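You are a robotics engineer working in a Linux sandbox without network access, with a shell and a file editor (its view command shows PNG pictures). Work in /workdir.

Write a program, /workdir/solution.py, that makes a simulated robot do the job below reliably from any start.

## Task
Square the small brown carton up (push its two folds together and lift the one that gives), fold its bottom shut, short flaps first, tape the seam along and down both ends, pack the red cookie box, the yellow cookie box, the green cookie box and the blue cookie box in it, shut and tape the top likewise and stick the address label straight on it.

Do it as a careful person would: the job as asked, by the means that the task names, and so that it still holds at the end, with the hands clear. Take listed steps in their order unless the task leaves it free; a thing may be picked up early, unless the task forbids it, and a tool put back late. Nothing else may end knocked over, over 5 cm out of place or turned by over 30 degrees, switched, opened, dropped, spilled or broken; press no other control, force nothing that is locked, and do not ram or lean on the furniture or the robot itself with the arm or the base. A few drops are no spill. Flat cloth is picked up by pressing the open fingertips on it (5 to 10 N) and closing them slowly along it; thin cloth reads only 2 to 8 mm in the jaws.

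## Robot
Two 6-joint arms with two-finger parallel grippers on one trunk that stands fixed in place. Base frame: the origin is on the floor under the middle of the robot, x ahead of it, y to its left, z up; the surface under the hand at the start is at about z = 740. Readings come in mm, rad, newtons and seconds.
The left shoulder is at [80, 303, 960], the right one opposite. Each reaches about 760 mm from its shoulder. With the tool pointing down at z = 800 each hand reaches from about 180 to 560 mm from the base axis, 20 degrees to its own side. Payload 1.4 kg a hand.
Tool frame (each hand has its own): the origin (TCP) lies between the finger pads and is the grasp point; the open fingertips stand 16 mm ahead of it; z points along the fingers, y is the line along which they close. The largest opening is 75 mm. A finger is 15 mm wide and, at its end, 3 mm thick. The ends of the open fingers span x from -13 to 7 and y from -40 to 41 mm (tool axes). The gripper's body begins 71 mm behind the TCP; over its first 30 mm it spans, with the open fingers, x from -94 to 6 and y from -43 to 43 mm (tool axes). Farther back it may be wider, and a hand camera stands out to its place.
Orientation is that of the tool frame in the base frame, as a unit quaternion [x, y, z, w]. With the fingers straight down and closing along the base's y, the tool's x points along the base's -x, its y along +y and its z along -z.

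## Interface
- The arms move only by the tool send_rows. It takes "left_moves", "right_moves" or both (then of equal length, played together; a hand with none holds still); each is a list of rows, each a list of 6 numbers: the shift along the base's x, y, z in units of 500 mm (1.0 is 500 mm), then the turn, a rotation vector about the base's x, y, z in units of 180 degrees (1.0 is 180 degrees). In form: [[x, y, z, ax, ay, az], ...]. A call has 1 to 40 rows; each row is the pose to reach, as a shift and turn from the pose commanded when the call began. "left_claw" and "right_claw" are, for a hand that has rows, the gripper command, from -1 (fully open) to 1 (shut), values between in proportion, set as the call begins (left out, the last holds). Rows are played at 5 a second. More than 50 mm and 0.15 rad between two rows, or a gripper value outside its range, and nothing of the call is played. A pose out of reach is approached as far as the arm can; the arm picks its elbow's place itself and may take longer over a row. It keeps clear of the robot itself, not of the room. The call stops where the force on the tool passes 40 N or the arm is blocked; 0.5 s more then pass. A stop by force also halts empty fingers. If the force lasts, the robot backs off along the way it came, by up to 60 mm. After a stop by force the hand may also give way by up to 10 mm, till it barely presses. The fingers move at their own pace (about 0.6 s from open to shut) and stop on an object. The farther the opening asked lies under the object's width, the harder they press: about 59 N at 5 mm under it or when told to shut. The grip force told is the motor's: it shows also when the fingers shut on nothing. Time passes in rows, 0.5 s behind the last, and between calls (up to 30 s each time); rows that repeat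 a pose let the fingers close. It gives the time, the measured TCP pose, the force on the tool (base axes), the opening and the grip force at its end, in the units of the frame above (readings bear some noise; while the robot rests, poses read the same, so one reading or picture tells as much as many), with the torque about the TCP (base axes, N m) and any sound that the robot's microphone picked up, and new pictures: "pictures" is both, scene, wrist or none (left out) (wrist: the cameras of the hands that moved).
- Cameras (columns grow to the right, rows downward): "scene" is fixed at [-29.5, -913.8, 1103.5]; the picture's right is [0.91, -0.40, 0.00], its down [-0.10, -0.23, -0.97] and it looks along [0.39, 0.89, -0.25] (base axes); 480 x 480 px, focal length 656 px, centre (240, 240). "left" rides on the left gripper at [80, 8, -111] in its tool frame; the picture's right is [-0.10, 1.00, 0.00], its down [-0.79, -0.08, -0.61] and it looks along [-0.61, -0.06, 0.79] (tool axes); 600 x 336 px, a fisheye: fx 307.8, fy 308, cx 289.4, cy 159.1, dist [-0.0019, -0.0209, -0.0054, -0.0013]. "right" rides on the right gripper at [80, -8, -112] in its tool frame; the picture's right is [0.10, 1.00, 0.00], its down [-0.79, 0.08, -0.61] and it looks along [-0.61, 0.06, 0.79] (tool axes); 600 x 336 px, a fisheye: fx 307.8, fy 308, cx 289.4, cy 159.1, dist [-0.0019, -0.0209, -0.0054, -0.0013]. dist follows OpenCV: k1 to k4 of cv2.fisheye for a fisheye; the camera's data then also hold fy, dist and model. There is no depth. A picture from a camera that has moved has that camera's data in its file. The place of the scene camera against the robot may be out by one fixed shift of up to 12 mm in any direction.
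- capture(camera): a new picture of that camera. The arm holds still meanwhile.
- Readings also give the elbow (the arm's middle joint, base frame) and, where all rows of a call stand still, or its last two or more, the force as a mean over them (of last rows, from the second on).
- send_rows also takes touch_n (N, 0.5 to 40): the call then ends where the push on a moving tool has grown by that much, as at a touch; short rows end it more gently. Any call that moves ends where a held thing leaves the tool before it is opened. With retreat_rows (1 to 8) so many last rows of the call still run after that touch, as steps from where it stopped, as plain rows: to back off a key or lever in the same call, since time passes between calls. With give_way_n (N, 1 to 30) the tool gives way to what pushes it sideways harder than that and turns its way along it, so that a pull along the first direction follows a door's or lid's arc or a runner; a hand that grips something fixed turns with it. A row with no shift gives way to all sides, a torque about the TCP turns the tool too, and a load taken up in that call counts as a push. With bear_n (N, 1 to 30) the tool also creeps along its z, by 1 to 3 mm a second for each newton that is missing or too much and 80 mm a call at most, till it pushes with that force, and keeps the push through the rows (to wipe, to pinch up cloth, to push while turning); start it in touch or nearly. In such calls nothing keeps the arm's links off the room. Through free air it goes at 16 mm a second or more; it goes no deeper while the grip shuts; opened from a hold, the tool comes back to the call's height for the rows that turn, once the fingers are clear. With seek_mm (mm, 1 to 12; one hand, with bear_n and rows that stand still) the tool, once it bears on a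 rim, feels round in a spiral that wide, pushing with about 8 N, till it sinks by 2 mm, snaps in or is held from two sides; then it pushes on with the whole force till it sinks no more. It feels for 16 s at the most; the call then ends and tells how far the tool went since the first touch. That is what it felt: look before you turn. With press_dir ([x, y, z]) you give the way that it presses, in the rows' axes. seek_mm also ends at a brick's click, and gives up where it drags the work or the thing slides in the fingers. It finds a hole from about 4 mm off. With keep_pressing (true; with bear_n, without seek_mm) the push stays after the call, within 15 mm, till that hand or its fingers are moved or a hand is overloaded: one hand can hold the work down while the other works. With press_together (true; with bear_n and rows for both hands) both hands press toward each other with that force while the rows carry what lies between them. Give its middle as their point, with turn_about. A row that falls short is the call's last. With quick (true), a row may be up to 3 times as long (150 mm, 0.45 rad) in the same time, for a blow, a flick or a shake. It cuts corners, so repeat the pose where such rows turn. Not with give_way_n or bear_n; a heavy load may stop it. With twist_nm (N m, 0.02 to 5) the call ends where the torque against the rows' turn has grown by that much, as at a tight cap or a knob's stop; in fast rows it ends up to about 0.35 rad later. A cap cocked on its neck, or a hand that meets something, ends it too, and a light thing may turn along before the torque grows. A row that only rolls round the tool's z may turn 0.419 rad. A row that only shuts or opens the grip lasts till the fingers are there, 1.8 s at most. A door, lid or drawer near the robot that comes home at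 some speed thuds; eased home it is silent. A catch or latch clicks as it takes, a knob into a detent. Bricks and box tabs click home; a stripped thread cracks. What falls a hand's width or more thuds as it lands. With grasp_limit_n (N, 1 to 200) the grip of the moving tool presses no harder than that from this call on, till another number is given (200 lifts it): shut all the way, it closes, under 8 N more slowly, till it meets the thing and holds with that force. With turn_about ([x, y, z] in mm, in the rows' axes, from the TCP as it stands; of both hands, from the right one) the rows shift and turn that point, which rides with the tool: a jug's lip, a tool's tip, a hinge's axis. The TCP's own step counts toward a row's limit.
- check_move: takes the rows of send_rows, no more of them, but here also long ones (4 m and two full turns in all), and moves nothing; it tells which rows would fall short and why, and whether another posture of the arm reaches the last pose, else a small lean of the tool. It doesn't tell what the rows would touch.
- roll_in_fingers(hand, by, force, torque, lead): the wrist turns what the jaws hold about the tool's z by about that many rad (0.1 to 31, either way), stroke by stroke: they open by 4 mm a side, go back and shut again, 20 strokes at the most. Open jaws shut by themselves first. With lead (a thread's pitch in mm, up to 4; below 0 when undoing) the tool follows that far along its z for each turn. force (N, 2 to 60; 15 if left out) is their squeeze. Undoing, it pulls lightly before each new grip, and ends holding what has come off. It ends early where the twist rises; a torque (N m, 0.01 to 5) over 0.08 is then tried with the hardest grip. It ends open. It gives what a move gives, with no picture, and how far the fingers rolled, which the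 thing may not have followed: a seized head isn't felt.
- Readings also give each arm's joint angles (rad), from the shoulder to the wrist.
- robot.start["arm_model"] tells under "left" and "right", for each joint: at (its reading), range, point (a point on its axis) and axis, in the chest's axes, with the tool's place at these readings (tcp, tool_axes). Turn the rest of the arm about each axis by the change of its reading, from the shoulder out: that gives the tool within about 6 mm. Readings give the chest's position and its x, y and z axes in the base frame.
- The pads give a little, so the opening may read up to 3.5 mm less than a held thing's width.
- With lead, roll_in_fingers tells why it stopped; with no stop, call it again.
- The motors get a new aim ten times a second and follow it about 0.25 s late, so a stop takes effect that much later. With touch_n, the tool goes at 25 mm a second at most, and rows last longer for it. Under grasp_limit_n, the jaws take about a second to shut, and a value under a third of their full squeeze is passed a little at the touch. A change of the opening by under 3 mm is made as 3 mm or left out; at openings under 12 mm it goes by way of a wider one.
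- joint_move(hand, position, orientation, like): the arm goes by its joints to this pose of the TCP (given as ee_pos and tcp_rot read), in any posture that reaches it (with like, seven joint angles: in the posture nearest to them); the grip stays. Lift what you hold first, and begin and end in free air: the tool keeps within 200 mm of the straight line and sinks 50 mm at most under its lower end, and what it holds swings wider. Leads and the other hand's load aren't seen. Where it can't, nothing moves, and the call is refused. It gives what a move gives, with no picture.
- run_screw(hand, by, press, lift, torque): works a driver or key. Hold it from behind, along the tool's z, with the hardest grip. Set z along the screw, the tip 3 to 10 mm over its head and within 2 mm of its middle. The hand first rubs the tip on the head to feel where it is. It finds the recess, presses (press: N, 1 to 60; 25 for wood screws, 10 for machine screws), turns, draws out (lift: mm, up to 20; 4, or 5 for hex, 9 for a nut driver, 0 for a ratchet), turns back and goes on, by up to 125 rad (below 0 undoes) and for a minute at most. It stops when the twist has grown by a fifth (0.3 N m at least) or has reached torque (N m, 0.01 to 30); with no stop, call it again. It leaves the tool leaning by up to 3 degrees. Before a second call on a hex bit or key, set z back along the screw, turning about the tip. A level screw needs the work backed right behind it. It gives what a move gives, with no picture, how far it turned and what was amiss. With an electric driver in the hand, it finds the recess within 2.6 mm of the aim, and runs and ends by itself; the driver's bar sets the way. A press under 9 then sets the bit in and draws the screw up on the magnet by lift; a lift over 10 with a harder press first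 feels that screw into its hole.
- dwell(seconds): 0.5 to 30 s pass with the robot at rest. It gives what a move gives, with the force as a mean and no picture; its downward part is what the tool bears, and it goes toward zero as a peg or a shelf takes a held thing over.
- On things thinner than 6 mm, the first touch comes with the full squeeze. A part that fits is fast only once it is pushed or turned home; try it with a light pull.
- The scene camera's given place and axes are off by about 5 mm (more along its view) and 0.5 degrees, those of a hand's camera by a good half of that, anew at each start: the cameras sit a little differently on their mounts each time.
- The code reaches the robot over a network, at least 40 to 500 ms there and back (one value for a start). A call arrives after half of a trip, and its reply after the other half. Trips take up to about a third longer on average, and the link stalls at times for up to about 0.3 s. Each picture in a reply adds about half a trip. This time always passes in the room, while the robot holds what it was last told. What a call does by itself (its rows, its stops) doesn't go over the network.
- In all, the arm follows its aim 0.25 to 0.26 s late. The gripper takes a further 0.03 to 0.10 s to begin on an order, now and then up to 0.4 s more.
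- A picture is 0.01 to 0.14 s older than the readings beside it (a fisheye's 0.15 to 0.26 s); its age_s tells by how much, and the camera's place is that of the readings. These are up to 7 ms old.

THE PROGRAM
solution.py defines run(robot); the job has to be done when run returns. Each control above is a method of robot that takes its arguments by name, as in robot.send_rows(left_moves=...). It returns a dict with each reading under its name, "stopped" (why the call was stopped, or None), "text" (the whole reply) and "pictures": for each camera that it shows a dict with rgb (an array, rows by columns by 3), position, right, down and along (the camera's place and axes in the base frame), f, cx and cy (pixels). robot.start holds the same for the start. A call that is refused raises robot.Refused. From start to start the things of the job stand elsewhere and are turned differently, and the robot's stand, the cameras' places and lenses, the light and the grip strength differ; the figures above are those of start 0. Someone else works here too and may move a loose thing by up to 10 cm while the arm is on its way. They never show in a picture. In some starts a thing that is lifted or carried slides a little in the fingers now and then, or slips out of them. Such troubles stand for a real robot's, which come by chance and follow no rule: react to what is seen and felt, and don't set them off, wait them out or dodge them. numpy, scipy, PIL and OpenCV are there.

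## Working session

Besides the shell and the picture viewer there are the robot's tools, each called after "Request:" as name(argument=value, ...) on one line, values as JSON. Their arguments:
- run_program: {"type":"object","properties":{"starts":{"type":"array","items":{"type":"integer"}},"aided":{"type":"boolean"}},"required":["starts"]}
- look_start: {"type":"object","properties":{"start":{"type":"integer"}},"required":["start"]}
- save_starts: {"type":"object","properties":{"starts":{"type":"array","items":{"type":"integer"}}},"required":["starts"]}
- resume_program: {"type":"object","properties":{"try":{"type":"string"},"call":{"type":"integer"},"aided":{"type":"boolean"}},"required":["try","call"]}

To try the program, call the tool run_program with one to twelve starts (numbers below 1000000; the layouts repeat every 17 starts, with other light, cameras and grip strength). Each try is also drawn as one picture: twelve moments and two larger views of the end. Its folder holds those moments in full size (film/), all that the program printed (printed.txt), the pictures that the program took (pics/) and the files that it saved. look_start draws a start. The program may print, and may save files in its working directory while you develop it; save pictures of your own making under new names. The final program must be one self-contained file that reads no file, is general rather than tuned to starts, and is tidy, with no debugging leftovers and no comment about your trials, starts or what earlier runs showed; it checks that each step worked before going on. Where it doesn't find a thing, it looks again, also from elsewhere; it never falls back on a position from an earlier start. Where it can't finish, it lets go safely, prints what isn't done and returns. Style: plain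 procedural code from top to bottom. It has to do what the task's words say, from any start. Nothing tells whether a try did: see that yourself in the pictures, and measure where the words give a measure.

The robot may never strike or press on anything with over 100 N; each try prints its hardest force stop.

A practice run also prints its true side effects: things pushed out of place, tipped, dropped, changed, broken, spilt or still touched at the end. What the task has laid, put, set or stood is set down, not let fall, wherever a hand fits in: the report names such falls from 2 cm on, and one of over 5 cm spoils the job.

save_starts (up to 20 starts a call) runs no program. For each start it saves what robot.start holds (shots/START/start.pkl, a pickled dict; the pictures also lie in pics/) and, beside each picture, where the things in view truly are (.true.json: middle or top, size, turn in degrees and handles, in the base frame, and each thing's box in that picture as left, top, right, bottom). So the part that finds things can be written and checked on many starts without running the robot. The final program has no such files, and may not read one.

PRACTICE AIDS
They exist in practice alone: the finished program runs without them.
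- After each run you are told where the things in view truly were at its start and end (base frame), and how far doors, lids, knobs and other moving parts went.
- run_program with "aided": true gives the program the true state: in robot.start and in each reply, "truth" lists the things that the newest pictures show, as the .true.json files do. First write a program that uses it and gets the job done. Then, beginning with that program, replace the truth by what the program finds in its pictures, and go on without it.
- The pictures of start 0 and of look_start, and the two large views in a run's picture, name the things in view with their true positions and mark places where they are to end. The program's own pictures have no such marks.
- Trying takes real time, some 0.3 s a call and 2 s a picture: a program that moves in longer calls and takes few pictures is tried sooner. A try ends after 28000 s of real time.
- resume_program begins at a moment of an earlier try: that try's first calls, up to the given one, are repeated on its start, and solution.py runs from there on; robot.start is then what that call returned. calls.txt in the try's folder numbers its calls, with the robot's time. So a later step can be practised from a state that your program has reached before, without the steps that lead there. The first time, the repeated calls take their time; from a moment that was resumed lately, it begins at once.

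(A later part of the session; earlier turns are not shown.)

Request:
run_program(starts=[18,20,21,22,23,25], aided=true)

```text
start 18: the program ran to its end; ended at 951 s after 483 calls; force stops 0; side effects: post carton back top is still touched; post carton front top is still touched; tape gun is still touched; picture: runs/128_start18/film.png
truly, at the start (base frame, mm): small brown carton middle [412.0, 87.0, 741.0], turned -90.0 degrees; red cookie box middle [355.0, 397.0, 759.0], turned 170.0 degrees; small brown carton inside top [368.0, 88.0, 818.0], turned -90.0 degrees; yellow cookie box middle [361.0, 302.0, 759.0], turned 106.0 degrees; green cookie box middle [568.0, 343.0, 759.0], turned 70.0 degrees; blue cookie box middle [588.0, 241.0, 759.0], turned -162.0 degrees; address label middle [493.0, -393.0, 815.0], turned -90.0 degrees; small brown carton back bottom flap middle [323.0, -62.0, 750.0], turned to 0.0 degrees (shut 90.0, open 0.0); small brown carton back wall middle [411.0, -63.0, 750.0], turned to 178.0 degrees (shut 90.0, open 0.0); small brown carton front bottom flap middle [324.0, 88.0, 741.0], turned to 0.0 degrees (shut 90.0, open 0.0); small brown carton left bottom flap middle [328.0, 113.0, 748.0], turned to 0.0 degrees (shut 90.0, open 0.0); small brown carton left wall middle [412.0, 112.0, 748.0], turned to 2.0 degrees (shut 90.0, open 0.0); small brown carton back top flap middle [499.0, -63.0, 750.0], turned to 0.0 degrees (shut 90.0, open 0.0); red tape gun middle [418.0, -269.0, 769.0], turned 10.0 degrees; small brown carton front top flap middle [500.0, 87.0, 741.0], turned to 0.0 degrees (shut 90.0, open 0.0); small brown carton left top flap middle [497.0, 112.0, 748.0], turned to 0.0 degrees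 (shut 90.0, open 0.0)
truly, at the end (base frame, mm): small brown carton middle [485.0, -12.0, 791.0], turned -89.0 degrees; red cookie box middle [378.0, 37.0, 765.0], turned 87.0 degrees; small brown carton inside top [408.0, -14.0, 747.0], turned -89.0 degrees; yellow cookie box middle [449.0, 39.0, 765.0], turned -91.0 degrees; green cookie box middle [382.0, -73.0, 765.0], turned -86.0 degrees; blue cookie box middle [455.0, -58.0, 765.0], turned 90.0 degrees; address label middle [493.0, -393.0, 815.0], turned -90.0 degrees; small brown carton left top flap middle [408.0, 48.0, 838.0], turned to 90.0 degrees (shut 90.0, open 0.0); red tape gun middle [404.0, -130.0, 1052.0], turned -86.0 degrees; small brown carton front top flap middle [447.0, -13.0, 842.0], turned to 88.5 degrees (shut 90.0, open 0.0); small brown carton left wall middle [406.0, 85.0, 791.0], turned to 88.1 degrees (shut 90.0, open 0.0); small brown carton back top flap middle [370.0, -19.0, 841.0], turned to 90.3 degrees (shut 90.0, open 0.0); small brown carton left bottom flap middle [408.0, 48.0, 745.0], turned to 89.7 degrees (shut 90.0, open 0.0); small brown carton back wall middle [332.0, -20.0, 791.0], turned to 91.9 degrees (shut 90.0, open 0.0); small brown carton right top flap middle [408.0, -80.0, 838.0], turned to 90.0 degrees (shut 90.0, open 0.0); small brown carton front bottom flap middle [447.0, -13.0, 741.0], turned to 90.0 degrees (shut 90.0, open 0.0)
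truly, parts that move: small brown carton back bottom flap turns from 90 (shut) to 0 (open) degrees: 0 at the start, -7.8 to 90.3 on the way, 90 at the end; small brown carton back wall turns from 90 (shut) to 0 (open) degrees: 178 at the start, 45 to 178 on the way, 91.9 at the end; small brown carton front bottom flap turns from 90 (shut) to 0 (open) degrees: 0 at the start, 0 to 90.3 on the way, 90 at the end; small brown carton left bottom flap turns from 90 (shut) to 0 (open) degrees: 0 at the start, 0 to 151.9 on the way, 89.7 at the end; small brown carton left wall turns from 90 (shut) to 0 (open) degrees: 2 at the start, 2 to 135 on the way, 88.1 at the end; small brown carton back top flap turns from 90 (shut) to 0 (open) degrees: 0 at the start, -1.5 to 90.3 on the way, 90.3 at the end; small brown carton front top flap turns from 90 (shut) to 0 (open) degrees: 0 at the start, -5.6 to 88.7 on the way, 88.5 at the end; small brown carton left top flap turns from 90 (shut) to 0 (open) degrees: 0 at the start, 0 to 134.4 on the way, 90 at the end
FAIL 12 # 483 the tape does not lie along the seam

start 20: the program ran to its end; ended at 293 s after 140 calls; force stops 0; side effects: none; picture: runs/128_start20/film.png
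truly, at the start (base frame, mm): small brown carton middle [326.0, 75.0, 741.0], turned -86.0 degrees; red cookie box middle [322.0, 368.0, 759.0], turned -81.0 degrees; small brown carton inside top [281.0, 72.0, 818.0], turned -86.0 degrees; yellow cookie box middle [338.0, 258.0, 759.0], turned -169.0 degrees; green cookie box middle [434.0, 375.0, 759.0], turned -44.0 degrees; blue cookie box middle [499.0, 221.0, 759.0], turned -153.0 degrees; address label middle [442.0, -398.0, 815.0], turned -86.0 degrees; small brown carton back bottom flap middle [248.0, -80.0, 750.0], turned to 0.0 degrees (shut 90.0, open 0.0); small brown carton back wall middle [336.0, -75.0, 750.0], turned to 178.0 degrees (shut 90.0, open 0.0); small brown carton front bottom flap middle [238.0, 69.0, 741.0], turned to 0.0 degrees (shut 90.0, open 0.0); small brown carton left bottom flap middle [240.0, 95.0, 748.0], turned to 0.0 degrees (shut 90.0, open 0.0); small brown carton left wall middle [324.0, 100.0, 748.0], turned to 2.0 degrees (shut 90.0, open 0.0); small brown carton back top flap middle [423.0, -69.0, 750.0], turned to 0.0 degrees (shut 90.0, open 0.0); small brown carton front top flap middle [414.0, 81.0, 741.0], turned to 0.0 degrees (shut 90.0, open 0.0); small brown carton left top flap middle [409.0, 106.0, 748.0], turned to 0.0 degrees (shut 90.0, open 0.0); red tape gun middle [358.0, -280.0, 769.0], turned 14.0 degrees
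truly, at the end (base frame, mm): red cookie box middle [322.0, 368.0, 759.0], turned -81.0 degrees; small brown carton inside top [361.0, 186.0, 818.0], turned -91.0 degrees; yellow cookie box middle [497.0, 415.0, 759.0], turned -80.0 degrees; green cookie box middle [411.0, 431.0, 759.0], turned 79.0 degrees; blue cookie box middle [325.0, 508.0, 759.0], turned -62.0 degrees; address label middle [442.0, -398.0, 815.0], turned -86.0 degrees; small brown carton left wall middle [406.0, 210.0, 748.0], turned to 2.0 degrees (shut 90.0, open 0.0); small brown carton left bottom flap middle [322.0, 212.0, 747.0], turned to 0.0 degrees (shut 90.0, open 0.0); small brown carton left top flap middle [491.0, 208.0, 747.0], turned to 0.0 degrees (shut 90.0, open 0.0); small brown carton front bottom flap middle [318.0, 187.0, 742.0], turned to 0.0 degrees (shut 90.0, open 0.0); small brown carton front top flap middle [494.0, 183.0, 742.0], turned to 0.0 degrees (shut 90.0, open 0.0); small brown carton back wall middle [402.0, 35.0, 750.0], turned to 178.0 degrees (shut 90.0, open 0.0); small brown carton right wall middle [402.0, 10.0, 744.0], turned to 2.0 degrees (shut 90.0, open 0.0); small brown carton right bottom flap middle [317.0, 12.0, 744.0], turned to -0.0 degrees (shut 90.0, open 0.0); small brown carton back bottom flap middle [314.0, 37.0, 750.0], turned to 0.1 degrees (shut 90.0, open 0.0); small brown carton right top flap middle [486.0, 8.0, 744.0], turned to -0.0 degrees (shut 90.0, open 0.0)
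truly, parts that move: small brown carton back bottom flap turns from 90 (shut) to 0 (open) degrees: 0 at the start, 0 to 0.1 on the way, 0.1 at the end; small brown carton back wall turns from 90 (shut) to 0 (open) degrees: 178 at the start, 178 to 178 on the way, 178 at the end; small brown carton front bottom flap turns from 90 (shut) to 0 (open) degrees: 0 at the start, 0 to 0 on the way, 0 at the end; small brown carton left bottom flap turns from 90 (shut) to 0 (open) degrees: 0 at the start, 0 to 0 on the way, 0 at the end; small brown carton left wall turns from 90 (shut) to 0 (open) degrees: 2 at the start, 2 to 2 on the way, 2 at the end; small brown carton back top flap turns from 90 (shut) to 0 (open) degrees: 0 at the start, 0 to 0.1 on the way, 0.1 at the end; small brown carton front top flap turns from 90 (shut) to 0 (open) degrees: 0 at the start, 0 to 0 on the way, 0 at the end; small brown carton left top flap turns from 90 (shut) to 0 (open) degrees: 0 at the start, 0 to 0 on the way, 0 at the end
FAIL 3 # 140 the fingers missed the flap

start 21: the program ran to its end; ended at 525 s after 252 calls; force stops 0; side effects: none; picture: runs/128_start21/film.png
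truly, at the start (base frame, mm): red cookie box middle [437.0, 376.0, 759.0], turned -102.0 degrees; small brown carton inside top [412.0, 39.0, 818.0], turned -101.0 degrees; yellow cookie box middle [543.0, 223.0, 759.0], turned 1.0 degrees; green cookie box middle [688.0, 219.0, 759.0], turned 95.0 degrees; blue cookie box middle [632.0, -95.0, 759.0], turned -161.0 degrees; address label middle [447.0, -472.0, 815.0], turned -91.0 degrees; small brown carton back bottom flap middle [340.0, -100.0, 750.0], turned to 0.0 degrees (shut 90.0, open 0.0); small brown carton right bottom flap middle [339.0, -125.0, 744.0], turned to -0.0 degrees (shut 90.0, open 0.0); small brown carton back wall middle [427.0, -117.0, 750.0], turned to 178.0 degrees (shut 90.0, open 0.0); small brown carton right wall middle [422.0, -142.0, 744.0], turned to 2.0 degrees (shut 90.0, open 0.0); small brown carton left bottom flap middle [378.0, 71.0, 748.0], turned to 0.0 degrees (shut 90.0, open 0.0); small brown carton front bottom flap middle [370.0, 47.0, 741.0], turned to 0.0 degrees (shut 90.0, open 0.0); small brown carton left wall middle [461.0, 55.0, 748.0], turned to 2.0 degrees (shut 90.0, open 0.0); small brown carton back top flap middle [513.0, -134.0, 750.0], turned to 0.0 degrees (shut 90.0, open 0.0); red tape gun middle [425.0, -311.0, 769.0], turned 6.0 degrees; small brown carton left top flap middle [544.0, 38.0, 748.0], turned to 0.0 degrees (shut 90.0, open 0.0)
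truly, at the end (base frame, mm): 
truly, parts that move: small brown carton back bottom flap turns from 90 (shut) to 0 (open) degrees: 0 at the start, 0 to 0 on the way, 0 at the end; small brown carton right bottom flap turns from 90 (shut) to 0 (open) degrees: -0 at the start, -0 to -0 on the way, -0 at the end; small brown carton back wall turns from 90 (shut) to 0 (open) degrees: 178 at the start, 178 to 178 on the way, 178 at the end; small brown carton right wall turns from 90 (shut) to 0 (open) degrees: 2 at the start, 2 to 2 on the way, 2 at the end; small brown carton left bottom flap turns from 90 (shut) to 0 (open) degrees: 0 at the start, 0 to 0 on the way, 0 at the end; small brown carton front bottom flap turns from 90 (shut) to 0 (open) degrees: 0 at the start, 0 to 0 on the way, 0 at the end; small brown carton left wall turns from 90 (shut) to 0 (open) degrees: 2 at the start, 2 to 2 on the way, 2 at the end; small brown carton back top flap turns from 90 (shut) to 0 (open) degrees: 0 at the start, 0 to 0 on the way, 0 at the end
FAIL 2 # 252 the flat carton did not open

start 22: the program ran to its end; ended at 642 s after 299 calls; force stops 0; side effects: post carton front top is still touched; cookie box yellow is still touched; picture: runs/128_start22/film.png
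truly, at the start (base frame, mm): small brown carton middle [377.0, 119.0, 741.0], turned -64.0 degrees; red cookie box middle [331.0, 358.0, 759.0], turned 132.0 degrees; small brown carton inside top [337.0, 100.0, 818.0], turned -64.0 degrees; yellow cookie box middle [512.0, 396.0, 759.0], turned -14.0 degrees; green cookie box middle [354.0, 485.0, 759.0], turned 62.0 degrees; blue cookie box middle [575.0, 224.0, 759.0], turned 159.0 degrees; address label middle [606.0, -375.0, 815.0], turned -100.0 degrees; small brown carton front bottom flap middle [297.0, 81.0, 741.0], turned to 0.0 degrees (shut 90.0, open 0.0); small brown carton left bottom flap middle [290.0, 105.0, 748.0], turned to 0.0 degrees (shut 90.0, open 0.0); small brown carton back bottom flap middle [362.0, -54.0, 750.0], turned to 0.0 degrees (shut 90.0, open 0.0); small brown carton right bottom flap middle [376.0, -76.0, 744.0], turned to -0.0 degrees (shut 90.0, open 0.0); small brown carton left wall middle [366.0, 141.0, 748.0], turned to 2.0 degrees (shut 90.0, open 0.0); small brown carton back wall middle [442.0, -16.0, 750.0], turned to 178.0 degrees (shut 90.0, open 0.0); small brown carton right wall middle [452.0, -39.0, 744.0], turned to 2.0 degrees (shut 90.0, open 0.0); small brown carton left top flap middle [442.0, 178.0, 748.0], turned to 0.0 degrees (shut 90.0, open 0.0); small brown carton front top flap middle [456.0, 157.0, 741.0], turned to 0.0 degrees (shut 90.0, open 0.0)
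truly, at the end (base frame, mm): small brown carton middle [437.0, 43.0, 793.0], turned -126.0 degrees; yellow cookie box middle [512.0, 395.0, 759.0], turned -14.0 degrees; green cookie box middle [354.0, 485.0, 759.0], turned 62.0 degrees; blue cookie box middle [458.0, 501.0, 759.0], turned 160.0 degrees; address label middle [606.0, -375.0, 815.0], turned -100.0 degrees; small brown carton right top flap middle [314.0, 3.0, 879.0], turned to -1.2 degrees (shut 90.0, open 0.0); small brown carton front top flap middle [437.0, 45.0, 881.0], turned to 1.1 degrees (shut 90.0, open 0.0); small brown carton right wall middle [313.0, 3.0, 794.0], turned to 87.4 degrees (shut 90.0, open 0.0); small brown carton back top flap middle [310.0, 128.0, 881.0], turned to 1.2 degrees (shut 90.0, open 0.0); small brown carton front bottom flap middle [406.0, 65.0, 743.0], turned to 90.1 degrees (shut 90.0, open 0.0); small brown carton left top flap middle [433.0, 169.0, 876.0], turned to 0.0 degrees (shut 90.0, open 0.0); small brown carton back wall middle [309.0, 128.0, 793.0], turned to 92.6 degrees (shut 90.0, open 0.0); small brown carton left wall middle [432.0, 168.0, 791.0], turned to 87.4 degrees (shut 90.0, open 0.0); red tape gun middle [418.0, -338.0, 769.0], turned 97.0 degrees; carton leaflet middle [758.0, 156.0, 873.0], turned -87.0 degrees
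truly, parts that move: small brown carton front bottom flap turns from 90 (shut) to 0 (open) degrees: 0 at the start, 0 to 90.3 on the way, 90.1 at the end; small brown carton left bottom flap turns from 90 (shut) to 0 (open) degrees: 0 at the start, 0 to 152.1 on the way, 89.9 at the end; small brown carton back bottom flap turns from 90 (shut) to 0 (open) degrees: 0 at the start, -7.4 to 90.2 on the way, 90 at the end; small brown carton right bottom flap turns from 90 (shut) to 0 (open) degrees: -0 at the start, -0.1 to 151.2 on the way, 89.8 at the end; small brown carton left wall turns from 90 (shut) to 0 (open) degrees: 2 at the start, 2 to 135 on the way, 87.4 at the end; small brown carton back wall turns from 90 (shut) to 0 (open) degrees: 178 at the start, 45 to 178 on the way, 92.6 at the end; small brown carton right wall turns from 90 (shut) to 0 (open) degrees: 2 at the start, 2 to 135 on the way, 87.4 at the end; small brown carton left top flap turns from 90 (shut) to 0 (open) degrees: 0 at the start, 0 to 0 on the way, 0 at the end
FAIL 9 # 299 a pose lies out of the left arm's reach

start 23: the program ran to its end; ended at 1034 s after 518 calls; force stops 0; side effects: post carton back top is still touched; post carton front top is still touched; tape gun is still touched; picture: runs/128_start23/film.png
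truly, at the start (base frame, mm): small brown carton middle [434.0, 146.0, 741.0], turned -87.0 degrees; red cookie box middle [251.0, 297.0, 759.0], turned -131.0 degrees; small brown carton inside top [389.0, 144.0, 818.0], turned -87.0 degrees; yellow cookie box middle [368.0, 337.0, 759.0], turned -101.0 degrees; green cookie box middle [305.0, 485.0, 759.0], turned 66.0 degrees; blue cookie box middle [510.0, 350.0, 759.0], turned -75.0 degrees; address label middle [523.0, -371.0, 815.0], turned -87.0 degrees; small brown carton back bottom flap middle [353.0, -8.0, 750.0], turned to 0.0 degrees (shut 90.0, open 0.0); small brown carton back wall middle [441.0, -4.0, 750.0], turned to 178.0 degrees (shut 90.0, open 0.0); small brown carton front bottom flap middle [346.0, 141.0, 741.0], turned to 0.0 degrees (shut 90.0, open 0.0); small brown carton left bottom flap middle [348.0, 167.0, 748.0], turned to 0.0 degrees (shut 90.0, open 0.0); small brown carton left wall middle [432.0, 171.0, 748.0], turned to 2.0 degrees (shut 90.0, open 0.0); red tape gun middle [401.0, -223.0, 769.0], turned 18.0 degrees; small brown carton back top flap middle [529.0, 0.0, 750.0], turned to 0.0 degrees (shut 90.0, open 0.0); small brown carton front top flap middle [521.0, 150.0, 741.0], turned to 0.0 degrees (shut 90.0, open 0.0); small brown carton left top flap middle [517.0, 175.0, 748.0], turned to 0.0 degrees (shut 90.0, open 0.0)
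truly, at the end (base frame, mm): small brown carton middle [489.0, -14.0, 791.0], turned -88.0 degrees; red cookie box middle [383.0, 34.0, 765.0], turned 88.0 degrees; small brown carton inside top [412.0, -16.0, 747.0], turned -88.0 degrees; yellow cookie box middle [456.0, 37.0, 765.0], turned 91.0 degrees; green cookie box middle [459.0, -65.0, 765.0], turned 91.0 degrees; blue cookie box middle [386.0, -73.0, 765.0], turned -85.0 degrees; address label middle [523.0, -371.0, 815.0], turned -87.0 degrees; small brown carton left top flap middle [411.0, 45.0, 838.0], turned to 90.0 degrees (shut 90.0, open 0.0); red tape gun middle [409.0, -129.0, 1054.0], turned -85.0 degrees; small brown carton front top flap middle [451.0, -15.0, 842.0], turned to 89.0 degrees (shut 90.0, open 0.0); small brown carton left wall middle [409.0, 83.0, 791.0], turned to 88.1 degrees (shut 90.0, open 0.0); small brown carton back top flap middle [374.0, -22.0, 841.0], turned to 90.3 degrees (shut 90.0, open 0.0); small brown carton left bottom flap middle [411.0, 45.0, 745.0], turned to 89.7 degrees (shut 90.0, open 0.0); small brown carton back wall middle [336.0, -24.0, 791.0], turned to 91.9 degrees (shut 90.0, open 0.0); small brown carton right top flap middle [413.0, -82.0, 838.0], turned to 90.0 degrees (shut 90.0, open 0.0); small brown carton front bottom flap middle [451.0, -15.0, 741.0], turned to 90.0 degrees (shut 90.0, open 0.0)
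truly, parts that move: small brown carton back bottom flap turns from 90 (shut) to 0 (open) degrees: 0 at the start, -8.8 to 90.2 on the way, 90 at the end; small brown carton back wall turns from 90 (shut) to 0 (open) degrees: 178 at the start, 45 to 178 on the way, 91.9 at the end; small brown carton front bottom flap turns from 90 (shut) to 0 (open) degrees: 0 at the start, -0.4 to 90.3 on the way, 90 at the end; small brown carton left bottom flap turns from 90 (shut) to 0 (open) degrees: 0 at the start, -0.3 to 151.5 on the way, 89.7 at the end; small brown carton left wall turns from 90 (shut) to 0 (open) degrees: 2 at the start, 2 to 135 on the way, 88.1 at the end; small brown carton back top flap turns from 90 (shut) to 0 (open) degrees: 0 at the start, -2 to 90.3 on the way, 90.3 at the end; small brown carton front top flap turns from 90 (shut) to 0 (open) degrees: 0 at the start, -5.8 to 89.1 on the way, 89 at the end; small brown carton left top flap turns from 90 (shut) to 0 (open) degrees: 0 at the start, -0.2 to 134.4 on the way, 90 at the end
FAIL 12 # 518 the tape does not lie along the seam

start 25: the program ran to its end; ended at 167 s after 78 calls; force stops 1, the hardest at 40 N; side effects: post carton back bottom is still touched; picture: runs/128_start25/film.png
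truly, at the start (base frame, mm): small brown carton middle [401.0, 24.0, 741.0], turned 96.0 degrees; red cookie box middle [408.0, 445.0, 759.0], turned 2.0 degrees; small brown carton inside top [445.0, 28.0, 818.0], turned 96.0 degrees; yellow cookie box middle [539.0, 376.0, 759.0], turned 101.0 degrees; green cookie box middle [653.0, 314.0, 759.0], turned -131.0 degrees; blue cookie box middle [600.0, 201.0, 759.0], turned -85.0 degrees; address label middle [549.0, -397.0, 815.0], turned -99.0 degrees; small brown carton back top flap middle [297.0, 163.0, 750.0], turned to 0.0 degrees (shut 90.0, open 0.0); small brown carton left top flap middle [319.0, -10.0, 748.0], turned to 0.0 degrees (shut 90.0, open 0.0); small brown carton back wall middle [385.0, 173.0, 750.0], turned to 178.0 degrees (shut 90.0, open 0.0); small brown carton front top flap middle [313.0, 14.0, 741.0], turned to 0.0 degrees (shut 90.0, open 0.0); small brown carton left wall middle [403.0, -1.0, 748.0], turned to 2.0 degrees (shut 90.0, open 0.0); small brown carton back bottom flap middle [472.0, 182.0, 750.0], turned to 0.0 degrees (shut 90.0, open 0.0); small brown carton left bottom flap middle [487.0, 8.0, 748.0], turned to 0.0 degrees (shut 90.0, open 0.0); small brown carton front bottom flap middle [488.0, 33.0, 741.0], turned to 0.0 degrees (shut 90.0, open 0.0); red tape gun middle [464.0, -268.0, 769.0], turned -1.0 degrees
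truly, at the end (base frame, mm): red cookie box middle [408.0, 445.0, 759.0], turned 2.0 degrees; small brown carton inside top [514.0, 66.0, 818.0], turned 146.0 degrees; yellow cookie box middle [539.0, 376.0, 759.0], turned 101.0 degrees; green cookie box middle [653.0, 314.0, 759.0], turned -131.0 degrees; blue cookie box middle [600.0, 201.0, 759.0], turned -85.0 degrees; address label middle [549.0, -397.0, 815.0], turned -99.0 degrees; small brown carton back bottom flap middle [415.0, 187.0, 750.0], turned to 0.5 degrees (shut 90.0, open 0.0); small brown carton back top flap middle [316.0, 41.0, 750.0], turned to 0.4 degrees (shut 90.0, open 0.0); small brown carton front top flap middle [439.0, -43.0, 742.0], turned to -0.0 degrees (shut 90.0, open 0.0); small brown carton back wall middle [365.0, 114.0, 750.0], turned to 178.0 degrees (shut 90.0, open 0.0); small brown carton left top flap middle [462.0, -54.0, 748.0], turned to 0.4 degrees (shut 90.0, open 0.0); small brown carton front bottom flap middle [538.0, 102.0, 742.0], turned to 0.1 degrees (shut 90.0, open 0.0); small brown carton left bottom flap middle [557.0, 85.0, 748.0], turned to -0.1 degrees (shut 90.0, open 0.0); small brown carton left wall middle [510.0, 15.0, 748.0], turned to 2.0 degrees (shut 90.0, open 0.0); red tape gun middle [464.0, -268.0, 769.0], turned -1.0 degrees; carton leaflet middle [806.0, -36.0, 873.0], turned -90.0 degrees
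truly, parts that move: small brown carton back top flap turns from 90 (shut) to 0 (open) degrees: 0 at the start, 0 to 0.4 on the way, 0.4 at the end; small brown carton left top flap turns from 90 (shut) to 0 (open) degrees: 0 at the start, 0 to 0.5 on the way, 0.4 at the end; small brown carton back wall turns from 90 (shut) to 0 (open) degrees: 178 at the start, 178 to 178 on the way, 178 at the end; small brown carton front top flap turns from 90 (shut) to 0 (open) degrees: 0 at the start, -0.1 to 0 on the way, -0 at the end; small brown carton left wall turns from 90 (shut) to 0 (open) degrees: 2 at the start, 2 to 2 on the way, 2 at the end; small brown carton back bottom flap turns from 90 (shut) to 0 (open) degrees: 0 at the start, 0 to 0.5 on the way, 0.5 at the end; small brown carton left bottom flap turns from 90 (shut) to 0 (open) degrees: 0 at the start, -0.1 to 0 on the way, -0.1 at the end; small brown carton front bottom flap turns from 90 (shut) to 0 (open) degrees: 0 at the start, 0 to 0.1 on the way, 0.1 at the end
FAIL 1 # 78 a move was stopped (stopped in row 4 (left hand): the force on the tool passed its limit at 40 N (th
```

```bash
cd /workdir; for t in 18 23; do echo; grep -v seat runs/128_start$t/log.txt | awk '/== 12/{f=1} f' | sed 's/ c \[.*\] -[0-9]*//; s/!  heard://' | cut -c1-100 | head -44 | tr '\n' ';'; echo; done; echo; grep -v seat runs/128_start18/log.txt | awk '/== 6/{f=1} f' | sed 's/ c \[.*\] -[0-9]*//; s/!  heard://' | cut -c1-100 | head -42 | tr '\n' ';'
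```

```text
#411 == 12 taping the top t 862 cpu 46;#413 (-145, -60, 78, 0, 0) rol [-145 1 -61] true [-143 3 -59] e78 t90;#415 (-130, -60, 78, 0, 0) rol [-126 -4 -56] true [-126 -3 -53] e78 t91;#417 (-119, -60, 78, 0, 0) rol [-116 -2 -59] true [-116 0 -57] e78 t91;#419 (-114.5, -60, 78, 1.5, 0) rol [-113 1 -64] true [-114 3 -61] e77 t90;#421 (-114.5, -60, 78, 3, 0) rol [-111 0 -63] true [-111 2 -60] e78 t90;#422  rip;#423 (-114.5, -60, 78, 4.5, 0) rol [-109 0 -60] true [-114 2 -58] e77 t90;#424  snap, rip;#425 (-114.5, -38, 72, 4.5, 0) rol [-110 -6 -32] true [-112 -3 -30] e72 t91;#426  rip;#427 (-114.5, -15, 63, 4.5, 0) rol [-110 -2 -14] true [-112 0 -11] e63 t92;#429 (-135, 55, 62, 0, 0) rol [-133 -2 59] true [-130 3 61] e63 t92;#430  snap;#430 low slack right 3.0 [38. 10. 161. -85. 126. -14.];#431 (-145, -60, 78, 0, 0) rol [-148 6 -70] true [-146 9 -67] e77 t89;#433 (-130, -60, 78, 0, 0) rol [-125 -7 -54] true [-125 -4 -51] e79 t92;#435 (-119, -60, 78, 0, 0) rol [-118 -2 -60] true [-118 0 -57] e78 t91;#437 (-114.5, -60, 78, 1.5, 0) rol [-111 -1 -61] true [-112 1 -59] e78 t91;#439 (-114.5, -60, 78, 3, 0) rol [-110 1 -63] true [-112 3 -61] e78 t90;#440  rip;#441 (-114.5, -60, 78, 4.5, 0) rol [-109 1 -62] true [-111 3 -61] e78 t90;#442  snap, rip;#443 (-114.5, -38, 72, 4.5, 0) rol [-110 -5 -33] true [-112 -4 -31] e72 t91;#444  rip;#445 (-114.5, -15, 63, 4.5, 0) rol [-110 -4 -14] true [-112 -1 -11] e63 t91;#447 (-135, 55, 62, 0, 0) rol [-133 -3 58] true [-132 1 61] e62 t92;#448  snap;#449 (-145, -60, 78, 0, 0) rol [-146 6 -69] true [-145 9 -66] e77 t89;#451 (-130, -60, 78, 0, 0) rol [-122 -7 -52] true [-124 -5 -49] e79 t92;#453 (-119, -60, 78, 0, 0) rol [-119 1 -64] true [-121 3 -60] e77 t91;#455 (-114.5, -60, 78, 1.5, 0) rol [-111 -2 -60] true [-112 -1 -57] e79 t91;#457 (-114.5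, -60, 78, 3, 0) rol [-109 -1 -61] true [-113 1 -59] e78 t91;#458  rip;#459 (-114.5, -60, 78, 4.5, 0) rol [-109 0 -60] true [-113 3 -58] e77 t90;#460  snap, rip;#461 (-114.5, -38, 72, 4.5, 0) rol [-109 -4 -36] true [-113 -1 -33] e72 t91;#462  rip;#463 (-114.5, -15, 63, 4.5, 0) rol [-110 -3 -14] true [-112 0 -11] e63 t91;#465 (-135, 55, 62, 0, 0) rol [-133 -3 54] true [-130 3 56] e63 t92;#466  snap;#467 (-145, -60, 78, 0, 0) rol [-142 -2 -57] true [-138 1 -53] e79 t92;#469 (-130, -60, 78, 0, 0) rol [-127 -1 -58] true [-127 1 -55] e79 t92;#471 (-119, -60, 78, 0, 0) rol [-118 -1 -59] true [-117 1 -55] e79 t91;

#446 == 12 taping the top t 943 cpu 47;#447 low slack right 2.3 [36. 6. 163. -86. 123. -15.];#448 (-145, -60, 78, 0, 0) rol [-149 8 -69] true [-146 10 -65] e77 t89;#450 (-130, -60, 78, 0, 0) rol [-125 -7 -53] true [-123 -3 -50] e78 t91;#452 (-119, -60, 78, 0, 0) rol [-119 1 -62] true [-115 3 -58] e78 t90;#453  rip;#454 (-114.5, -60, 78, 1.5, 0) rol [-114 1 -63] true [-112 4 -60] e77 t90;#456 (-114.5, -60, 78, 3, 0) rol [-112 1 -62] true [-114 4 -60] e77 t90;#458 (-114.5, -60, 78, 4.5, 0) rol [-112 1 -60] true [-112 4 -57] e77 t90;#459  snap, rip;#460 (-114.5, -38, 72, 4.5, 0) rol [-111 -6 -31] true [-113 -2 -28] e71 t91;#461  rip;#462 (-114.5, -15, 63, 4.5, 0) rol [-111 -4 -12] true [-114 0 -9] e62 t91;#464 (-135, 55, 62, 0, 0) rol [-131 -2 58] true [-128 5 62] e62 t92;#465  snap;#465 low slack right 1.71 [39. 7. 162. -86. 125. -15.];#466 (-145, -60, 78, 0, 0) rol [-149 11 -74] true [-146 14 -70] e76 t88;#467 low slack right 2.5 [39. 7. 161. -85. 126. -15.];#468 (-130, -60, 78, 0, 0) rol [-123 -8 -53] true [-123 -5 -49] e78 t91;#470 (-119, -60, 78, 0, 0) rol [-118 0 -60] true [-117 3 -56] e77 t90;#472 (-114.5, -60, 78, 1.5, 0) rol [-112 -1 -61] true [-113 2 -57] e77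 t90;#474 (-114.5, -60, 78, 3, 0) rol [-111 0 -62] true [-111 3 -59] e77 t90;#475  rip;#476 (-114.5, -60, 78, 4.5, 0) rol [-111 2 -62] true [-111 5 -59] e77 t89;#477  snap, rip;#478 (-114.5, -38, 72, 4.5, 0) rol [-110 -5 -31] true [-114 -1 -29] e71 t91;#479  rip;#480 (-114.5, -15, 63, 4.5, 0) rol [-112 -3 -14] true [-113 2 -10] e62 t91;#482 (-135, 55, 62, 0, 0) rol [-130 -1 60] true [-127 5 63] e63 t92;#483  snap;#483 low slack right 1.42 [38. 7. 162. -87. 125. -15.];#484 (-145, -60, 78, 0, 0) rol [-151 12 -74] true [-148 15 -70] e76 t88;#485 low slack right 2.2 [39. 7. 161. -86. 126. -15.];#486 (-130, -60, 78, 0, 0) rol [-124 -8 -53] true [-121 -5 -49] e79 t91;#488 (-119, -60, 78, 0, 0) rol [-117 -1 -61] true [-116 2 -57] e77 t90;#490 (-114.5, -60, 78, 1.5, 0) rol [-113 0 -63] true [-111 3 -59] e77 t90;#492 (-114.5, -60, 78, 3, 0) rol [-111 0 -62] true [-113 3 -59] e77 t90;#493  rip;#494 (-114.5, -60, 78, 4.5, 0) rol [-110 1 -60] true [-113 4 -58] e77 t89;#495  snap, rip;#496 (-114.5, -38, 72, 4.5, 0) rol [-111 -6 -32] true [-113 -3 -29] e72 t91;#497  rip;#498 (-114.5, -15, 63, 4.5, 0) rol [-111 -2 -13] true [-114 2 -9] e62 t91;#500 (-135, 55, 62, 0, 0) rol [-132 0 58] true [-128 7 63] e62 t92;

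#209 == 6 taping the bottom t 438 cpu 32;#211 (-145, -60, 78, 0, 0) rol [-145 -3 -57] true [-142 -1 -53] e79 t92;#213 (-130, -60, 78, 0, 0) rol [-128 -2 -57] true [-129 -1 -54] e79 t92;#215 (-119, -60, 78, 0, 0) rol [-119 -1 -60] true [-117 1 -56] e79 t92;#217 (-114.5, -60, 78, 1.5, 0) rol [-112 -1 -60] true [-112 1 -57] e79 t92;#219 (-114.5, -60, 78, 3, 0) rol [-112 0 -60] true [-114 1 -57] e79 t91;#221 (-114.5, -60, 78, 4.5, 0) rol [-111 -1 -61] true [-113 1 -58] e79 t91;#223 (-114.5, -60, 78, 5.5, 0) rol [-110 0 -61] true [-113 1 -59] e78 t91;#225 (-114.5, -60, 78, 6.5, 0) rol [-110 0 -61] true [-112 1 -59] e78 t91;#226  rip;#227 (-114.5, -38, 72, 5, 0) rol [-111 -3 -35] true [-113 -1 -32] e73 t92;#228  rip;#229 (-114.5, -15, 63, 5, 0) rol [-111 -1 -16] true [-113 1 -14] e64 t92;#231 (-90, 9, 56, 0, 0) rol [-94 -1 8] true [-95 1 12] e56 t91;#232  rip;#233  rip;#234 (-52, 11.5, 56, 0, 7.5) rol [-62 2 7] true [-63 4 10] e54 t91;#237  rip, rip;#238 (-10, 11.5, 50, 0, 7.5) rol [-12 0 7] true [-13 2 11] e49 t91;#239  rip, rip;#240 (40, 11.5, 45, 0, 7.5) rol [38 -2 7] true [37 0 11] e44 t91;#241  rip, rip;#242 (88, 11.5, 40, 0, 7.5) rol [89 -4 7] true [88 -1 10] e40 t91;#244 (118, -16, 37, 0, 0) rol [123 -6 -12] true [123 -4 -12] e38 t91;#244 plans [(19, 0), (14, 0), (13, 0), (12, -2), (12, 2)];#246 (118, -16, 30, 0, 0) rol [116 -3 -14] true [117 -1 -13] e31 t91;#248 ? every row is in reach;#250  rip;#251 (114.5, -16, 30, -4, 0) rol [113 3 -19] true [117 7 -21] e30 t91 Ft-3;#252  rip;#253 (114.5, -35, 29, -4, 0) rol [112 3 -31] true [117 8 -31] e30 t91 Ft-3;#254  rip;#255 (114.5, -54, 28, -4, 0) rol [112 2 -50] true [118 7 -52] e29 t91 Ft-3;#257 (114.5, -54, 40, -4, 0) rol [112 1 -62] true [117 7 -60] e39 t91 Ft-3;#259 (114.5, -54, 46, -4, 0) rol [114 1 -58] true [117 6 -59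] e45 t92 Ft-3;#260  snap;#261 (114.5, -54, 51, -4, 0) rol [115 1 -56] true [120 6 -57] e51 t91 Ft-3;#263 (130, -54, 42, 0, 0) rol [132 3 -47] true [134 5 -48] e43 t91 Ft-3;#267 (-130, 55, 60, 0, 0) rol [-127 4 58] true [-125 9 61] e61 t92;#269 carton [407.7 -23.4 -93. -1.4] 0.86 miss [-0.8 0.1 0.7];#269 tape 0.75 0.42;#270 == 7 laying the tape gun aside t 533 cpu 37;
```

```bash
cd /workdir; awk '/== 2/{f=1} f' runs/128_start20/log.txt | cut -c1-120 | head -32; echo; awk '/== 2/{f=1} f' runs/128_start21/log.txt | cut -c1-120 | head -24; echo; tail -6 runs/128_start22/log.txt | cut -c1-150; echo;  tail -9 runs/128_start25/log.txt | cut -c1-330
```

```text
#114 == 2 squaring the carton up t 237 cpu 27
#117 flat [399.2 62.2 -90.6] 0.97 miss [-3.8 -1.8 -0.6]
#121 (7, 9) l d[-4 -5 3] F[0 11 5] w0 r d[0 4 1] F[1 -10 -1] w29 t1 th2
#122 (7, 17) l d[-5 -8 4] F[0 16 6] w0 r d[1 6 2] F[0 -16 -1] w29 t2 th2
#123 (7, 24) l d[-34 -82 29] F[0 0 1] w0 r d[-9 92 57] F[0 0 0] w28 t0 th2
#124 (14, 15) l d[-19 -53 19] F[1 0 0] w0 r d[-3 59 34] F[0 1 -1] w28 t0 th2
#125 (22, 9) l d[-12 -33 10] F[0 0 0] w0 r d[-3 33 15] F[0 0 0] w28 t0 th2
#126 (35, 7) l d[-7 -25 8] F[1 -1 -2] w0 r d[-2 26 8] F[1 0 -2] w28 t0 th2
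#127 (48, 5) l d[-4 -20 7] F[-1 -1 0] w0 r d[-3 18 3] F[1 0 -1] w28 t0 th2
#128 65 l d[-3 -16 6] F[0 0 0] w0 r d[-5 12 -2] F[-1 -1 0] w28 t0 th2
#129 80 l d[-5 -13 3] F[2 1 -1] w0 r d[-4 6 -5] F[-1 -1 -1] w28 t0 th2
#130 85 l d[-5 -14 6] F[2 1 0] w0 r d[-5 5 -7] F[1 1 0] w28 t0 th2
#131 96 l d[-5 -14 6] F[1 0 -1] w0 r d[-15 -7 -27] F[-2 -2 0] w28 t0 th2
#133 139 l d[-2 0 2] F[1 0 -1] w0 r d[-14 -14 -25] F[-2 -2 1] w28 t0 th2
#134 off l d[-2 0 2] F[0 0 -1] w0 r d[0 0 -1] F[-2 -1 -2] w28 t0 th2
#136 tube [400.1 -21.5 -91.3 68.2] 0.43 miss [-4.5 -131.5 -0.3]
#136 == 3 standing it bottom up t 281 cpu 28
#140 FAIL the fingers missed the flap ['stand_on_its_top']

#120 == 2 squaring the carton up t 256 cpu 29
#123 flat [430.5 29.8 -87.4] 0.96 miss [-11.2 73.4 13.6]
#127 (7, 9) l d[-4 -5 0] F[-1 7 2] w0 r d[-1 6 1] F[0 -8 -1] w29
#128 (7, 17) l d[-6 -8 0] F[-1 15 3] w0 r d[4 10 6] F[1 -14 -1] w29
#129 (7, 24) l d[-8 -10 0] F[-2 22 3] w0 r d[10 14 11] F[4 -22 2] w30
#130 (14, 15) l d[-9 -8 0] F[-3 11 0] w0 r d[8 9 6] F[4 -11 0] w29
#131 (22, 9) l d[-8 -5 0] F[-2 6 0] w0 r d[1 4 1] F[2 -8 0] w29
#132 (35, 7) l d[-9 -4 0] F[-2 6 0] w0 r d[3 -4 -2] F[2 -7 1] w29
#133 (48, 5) l d[-8 0 0] F[-2 5 0] w0 r d[6 -14 -6] F[1 -8 2] w29
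#135 ! stopped in row 2 (right hand): the held thing left the tool; the commanded pose is now the measured one
#139 flat [418.7 18.8 -84. ] 0.99 miss [-23. 62.4 17. ]
#143 slid l d[6 11 -2] F[0 -1 4] w0 r d[-16 -2 -2] F[-1 -3 7] w0
#147 flat [427.6 31.5 -94. ] 0.93 miss [-14.1 75.1 7. ]
#151 (7, 9) l d[-3 -6 3] F[2 8 4] w0 r d[1 5 2] F[-1 -8 -1] w29
#152 (7, 17) l d[-5 -9 3] F[0 17 4] w0 r d[9 10 8] F[0 -16 0] w29
#153 (7, 26) l d[-5 -11 4] F[1 25 6] w0 r d[15 14 14] F[-1 -23 1] w30
#154 (14, 15) l d[-4 -8 4] F[0 12 2] w0 r d[16 9 11] F[1 -10 1] w29
#155 (22, 9) l d[-4 -6 3] F[0 7 1] w0 r d[8 4 5] F[2 -7 0] w29
#156 (35, 7) l d[-3 -4 3] F[-1 7 3] w0 r d[5 -3 1] F[0 -8 0] w29
#157 (48, 5) l d[-1 0 4] F[0 6 1] w0 r d[5 -14 -6] F[0 -8 2] w29
#159 ! stopped in row 2 (right hand): the held thing left the tool; the commanded pose is now the measured one
#163 flat [420.8 14.5 -92.7] 0.98 miss [-20.9 58.1 8.3]
#167 (7, 9) l d[-11 -32 11] F[-1 0 0] w0 r d[0 38 19] F[0 0 -1] w27
#168 (7, 17) l d[-24 -58 21] F[0 0 1] w0 r d[-2 69 39] F[-1 -1 -1] w27

#295 red [392. 140. 766.] y-127.0 t1 0.88
#295 out l d[0 0 -1] F[1 0 -1] w61 r d[2 1 6] F[-1 0 1] w2 mid [372 86 792] y-126 t90 th87
#297 yellow [521.8 398.1 166.5] 0.56 miss [9.8 2.1 0.5]
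#298 low slack left -3.3 [-9. 75. 25. 83. 93. -24.]
#299 REACH left [524. 397.6 827.8] [-8.8 78.7 13.1 91.5 93.4 -23.8]
#299 FAIL a pose lies out of the left arm's reach ['pack', 'put_in', 'take_cookie', 'go', 'move', 'make_rows']

#64 yellow [539.1 375.1 98.7] 0.78 miss [0.1 -0.9 -2.3]
#64 green [649.5 311.4 47.6] 0.74 miss [-3.5 -2.6 -1.4]
#64 blue [597.9 198. 94. ] 0.69 miss [-2.1 -3. -1. ]
#64 == 1 laying the carton straight t 117 cpu 24
#67 flat [389.6 95.5 95.8] 0.98 miss [-3.6 -3.1 -0.2]
#71 slid l d[-8 1 -1] F[2 3 6] w0 r d[16 -6 1] F[-1 0 3] w0 t2 th2
#75 flat [424.7 71.4 145.2] 0.99 miss [-2.1 0.5 -0.8]
#78 ! stopped in row 4 (left hand): the force on the tool passed its limit at 40 N (the readings are from after the stop); the commanded pose is now the measured one
#78 FAIL a move was stopped (stopped in row 4 (left hand): the force on the tool passed its limit at 40 N (the readings are from after the stop); the commanded pose is now the measured one) ['lay_flat_straight', 'slide_flat', 'move']
```

```bash
cd /workdir; cat tools/crack.py; python3 tools/crack.py 128_start{18,20,21,22,23} 124_start{1,3,4,6,10,16} 120_start{9,12,13,14,15}; grep -h ' tube ' runs/12*/log.txt | awk '{print $6,$7}' | tr '\n' ' '
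```

```text
import sys,re
for t in sys.argv[1:]:
    o=t[4:]+':'
    for l in open(f'/workdir/runs/{t}/log.txt'):
        m=re.match(r'#\d+ \((\d+), (\d+)\) l d\[(.*?)\] F\[(.*?)\].* r d\[(.*?)\] F\[(.*?)\]',l)
        if m:
            a,fa,b,fb=[list(map(int,m[k].split())) for k in (3,4,5,6)]; th=re.search(r'th(\d+)',l)
            if m[1]=='7' and m[2]=='9' and len(o)>20: print(o); o=' '*8
            o+=' %s/%s g%d z%d F%d th%s|'%(m[1],m[2],a[1]-b[1],b[2],(fa[1]-fb[1])/2,th and th[1])
    print(o)
start18: 7/9 g-9 z1 F10 th2| 7/17 g-15 z3 F15 th7| 7/24 g-24 z13 F24 th12| 14/15 g-17 z6 F11 th16| 22/9 g-7 z-3 F7 th16| 35/7 g-6 z-1 F5 th31| 48/5 g-8 z1 F2 th48|
start20: 7/9 g-9 z1 F10 th2| 7/17 g-14 z2 F16 th2| 7/24 g-174 z57 F0 th2| 14/15 g-112 z34 F0 th2| 22/9 g-66 z15 F0 th2| 35/7 g-51 z8 F0 th2| 48/5 g-38 z3 F0 th2|
start21: 7/9 g-11 z1 F7 thNone| 7/17 g-18 z6 F14 thNone| 7/24 g-24 z11 F22 thNone| 14/15 g-17 z6 F11 thNone| 22/9 g-9 z1 F7 thNone| 35/7 g0 z-2 F6 thNone| 48/5 g14 z-6 F6 thNone|
         7/9 g-11 z2 F8 thNone| 7/17 g-19 z8 F16 thNone| 7/26 g-25 z14 F24 thNone| 14/15 g-17 z11 F11 thNone| 22/9 g-10 z5 F7 thNone| 35/7 g-1 z1 F7 thNone| 48/5 g14 z-6 F7 thNone|
         7/9 g-70 z19 F0 thNone| 7/17 g-127 z39 F0 thNone| 7/27 g-189 z67 F0 thNone| 14/15 g-109 z30 F0 thNone| 22/9 g-65 z11 F-1 thNone| 35/7 g-51 z7 F0 thNone| 48/5 g-37 z1 F0 thNone|
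         7/9 g-11 z2 F8 thNone| 7/17 g-19 z7 F15 thNone| 7/27 g-27 z12 F23 thNone| 14/15 g-16 z5 F10 thNone| 22/9 g-10 z3 F6 thNone| 35/7 g1 z-2 F5 thNone| 48/5 g16 z-6 F7 thNone|
         7/9 g-10 z2 F8 thNone| 7/17 g-19 z6 F14 thNone| 7/28 g-30 z17 F24 thNone| 14/15 g-19 z11 F11 thNone| 22/9 g-11 z3 F7 thNone| 35/7 g-2 z-1 F7 thNone| 48/5 g12 z-5 F7 thNone|
         7/9 g-10 z1 F8 thNone| 7/17 g-107 z28 F2 thNone| 7/28 g-181 z61 F2 thNone| 14/15 g-108 z31 F0 thNone| 22/9 g-66 z12 F0 thNone| 35/7 g-51 z8 F0 thNone| 48/5 g-37 z1 F0 thNone|
start22: 7/9 g-9 z1 F9 th2| 7/17 g-15 z4 F17 th6| 7/24 g-19 z6 F23 th7| 14/15 g-11 z3 F12 th13| 22/9 g-5 z-3 F7 th18| 35/7 g-9 z-2 F5 th35| 48/5 g-8 z-1 F4 th49|
start23: 7/9 g-10 z0 F8 th2| 7/17 g-14 z3 F18 th6| 7/24 g-20 z7 F26 th7| 14/15 g-15 z5 F10 th16| 22/9 g-8 z-1 F6 th21| 35/7 g-10 z2 F5 th36| 48/5 g-8 z0 F5 th49|
start1: 7/9 g-10 z-1 F8 th2| 7/17 g-16 z2 F18 th6| 7/24 g-20 z4 F24 th6| 14/15 g-13 z3 F12 th14| 22/9 g-6 z-4 F6 th19| 35/7 g-9 z0 F4 th36| 48/5 g-7 z-3 F4 th48|
start3: 7/9 g-8 z1 F9 th2| 7/17 g-17 z5 F15 th9| 7/24 g-22 z13 F22 th12| 14/15 g-16 z7 F12 th17| 22/9 g-10 z1 F6 th21| 35/7 g-12 z6 F5 th38| 48/5 g-11 z4 F4 th51|
start4:
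start6: 7/9 g-6 z1 F9 th2| 7/17 g-14 z5 F15 th8| 7/24 g-22 z13 F25 th12| 14/15 g-16 z8 F11 th17| 22/9 g-11 z4 F7 th23| 35/7 g-12 z5 F6 th38| 48/5 g-9 z3 F4 th51|
start10: 7/9 g-9 z1 F8 th2| 7/17 g-15 z4 F16 th6| 7/24 g-19 z6 F25 th7| 14/15 g-11 z3 F12 th13| 22/9 g-5 z-4 F6 th17| 35/7 g-3 z-1 F6 th32| 48/5 g-6 z-3 F3 th48|
start16: 7/9 g-7 z1 F9 th2| 7/17 g-12 z3 F17 th2| 7/24 g-16 z5 F24 th2| 14/15 g-9 z2 F13 th2| 22/9 g-1 z-3 F8 th2| 35/7 g-1 z4 F7 th2| 48/5 g9 z4 F11 th2|
         7/9 g-7 z0 F9 th2| 7/17 g-12 z3 F16 th6| 7/26 g-19 z7 F24 th7| 14/15 g-13 z3 F11 th14| 22/9 g-7 z0 F6 th21| 35/7 g-7 z1 F6 th35| 48/5 g-4 z1 F5 th48|
start9: 7/9 g-9 z0 F9 th2| 7/15 g-13 z3 F14 th2| 7/19 g-17 z6 F18 th8| 14/15 g-16 z8 F11 th18| 22/9 g-12 z1 F6 th24| 35/7 g-12 z2 F5 th38| 48/5 g-6 z-2 F5 th48|
start12: 7/9 g-7 z-1 F9 th2| 7/15 g-11 z1 F16 th2| 7/19 g-12 z4 F20 th2| 14/15 g-11 z3 F13 th2| 22/9 g-4 z-1 F7 th2| 35/7 g5 z-5 F9 th2| 48/5 g21 z-10 F8 th2|
         7/9 g-7 z0 F10 th2| 7/15 g-13 z4 F14 th2| 7/22 g-19 z8 F20 th2| 14/15 g-13 z5 F13 th2| 22/9 g-5 z0 F7 th2| 35/7 g3 z-3 F9 th2| 48/5 g18 z-5 F8 th2|
         7/9 g-6 z-2 F9 th2| 7/15 g-10 z3 F16 th2| 7/24 g-18 z7 F23 th9| 14/15 g-13 z7 F13 th16| 22/9 g-5 z-1 F7 th18| 35/7 g-6 z2 F5 th35| 48/5 g-7 z4 F4 th49|
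start13: 7/9 g-10 z2 F8 th2| 7/15 g-14 z5 F14 th8| 7/19 g-15 z6 F19 th8| 14/15 g-15 z7 F10 th17| 22/9 g-12 z3 F5 th24| 35/7 g-13 z2 F5 th38| 48/5 g-10 z1 F3 th50|
start14: 7/9 g-8 z-1 F9 th2| 7/15 g-12 z1 F15 th2| 7/19 g-14 z2 F18 th2| 14/15 g-10 z2 F12 th12| 22/9 g-4 z-3 F8 th18| 35/7 g-9 z1 F5 th36| 48/5 g-6 z-1 F5 th48|
start15: 7/9 g-12 z2 F9 th2| 7/15 g-16 z4 F14 th2| 7/19 g-17 z5 F19 th2| 14/15 g-11 z3 F13 th2| 22/9 g-5 z-1 F7 th2| 35/7 g5 z-8 F8 th2| 48/5 g15 z-11 F7 th2|
86.6] 0.85 87.8] 0.90 86.3] 0.83 86.7] 0.87 72. ] 86.3] 0.80 86.2] 0.87 86.8] 0.91 85.7] 0.83 87.2] 0.91 86.4] 0.87 86.5] 0.84 86.9] 0.94 68.2] 0.43 84.8] 0.27 88.3] 0.35 86.8] 0.87 86.9] 0.84 
```

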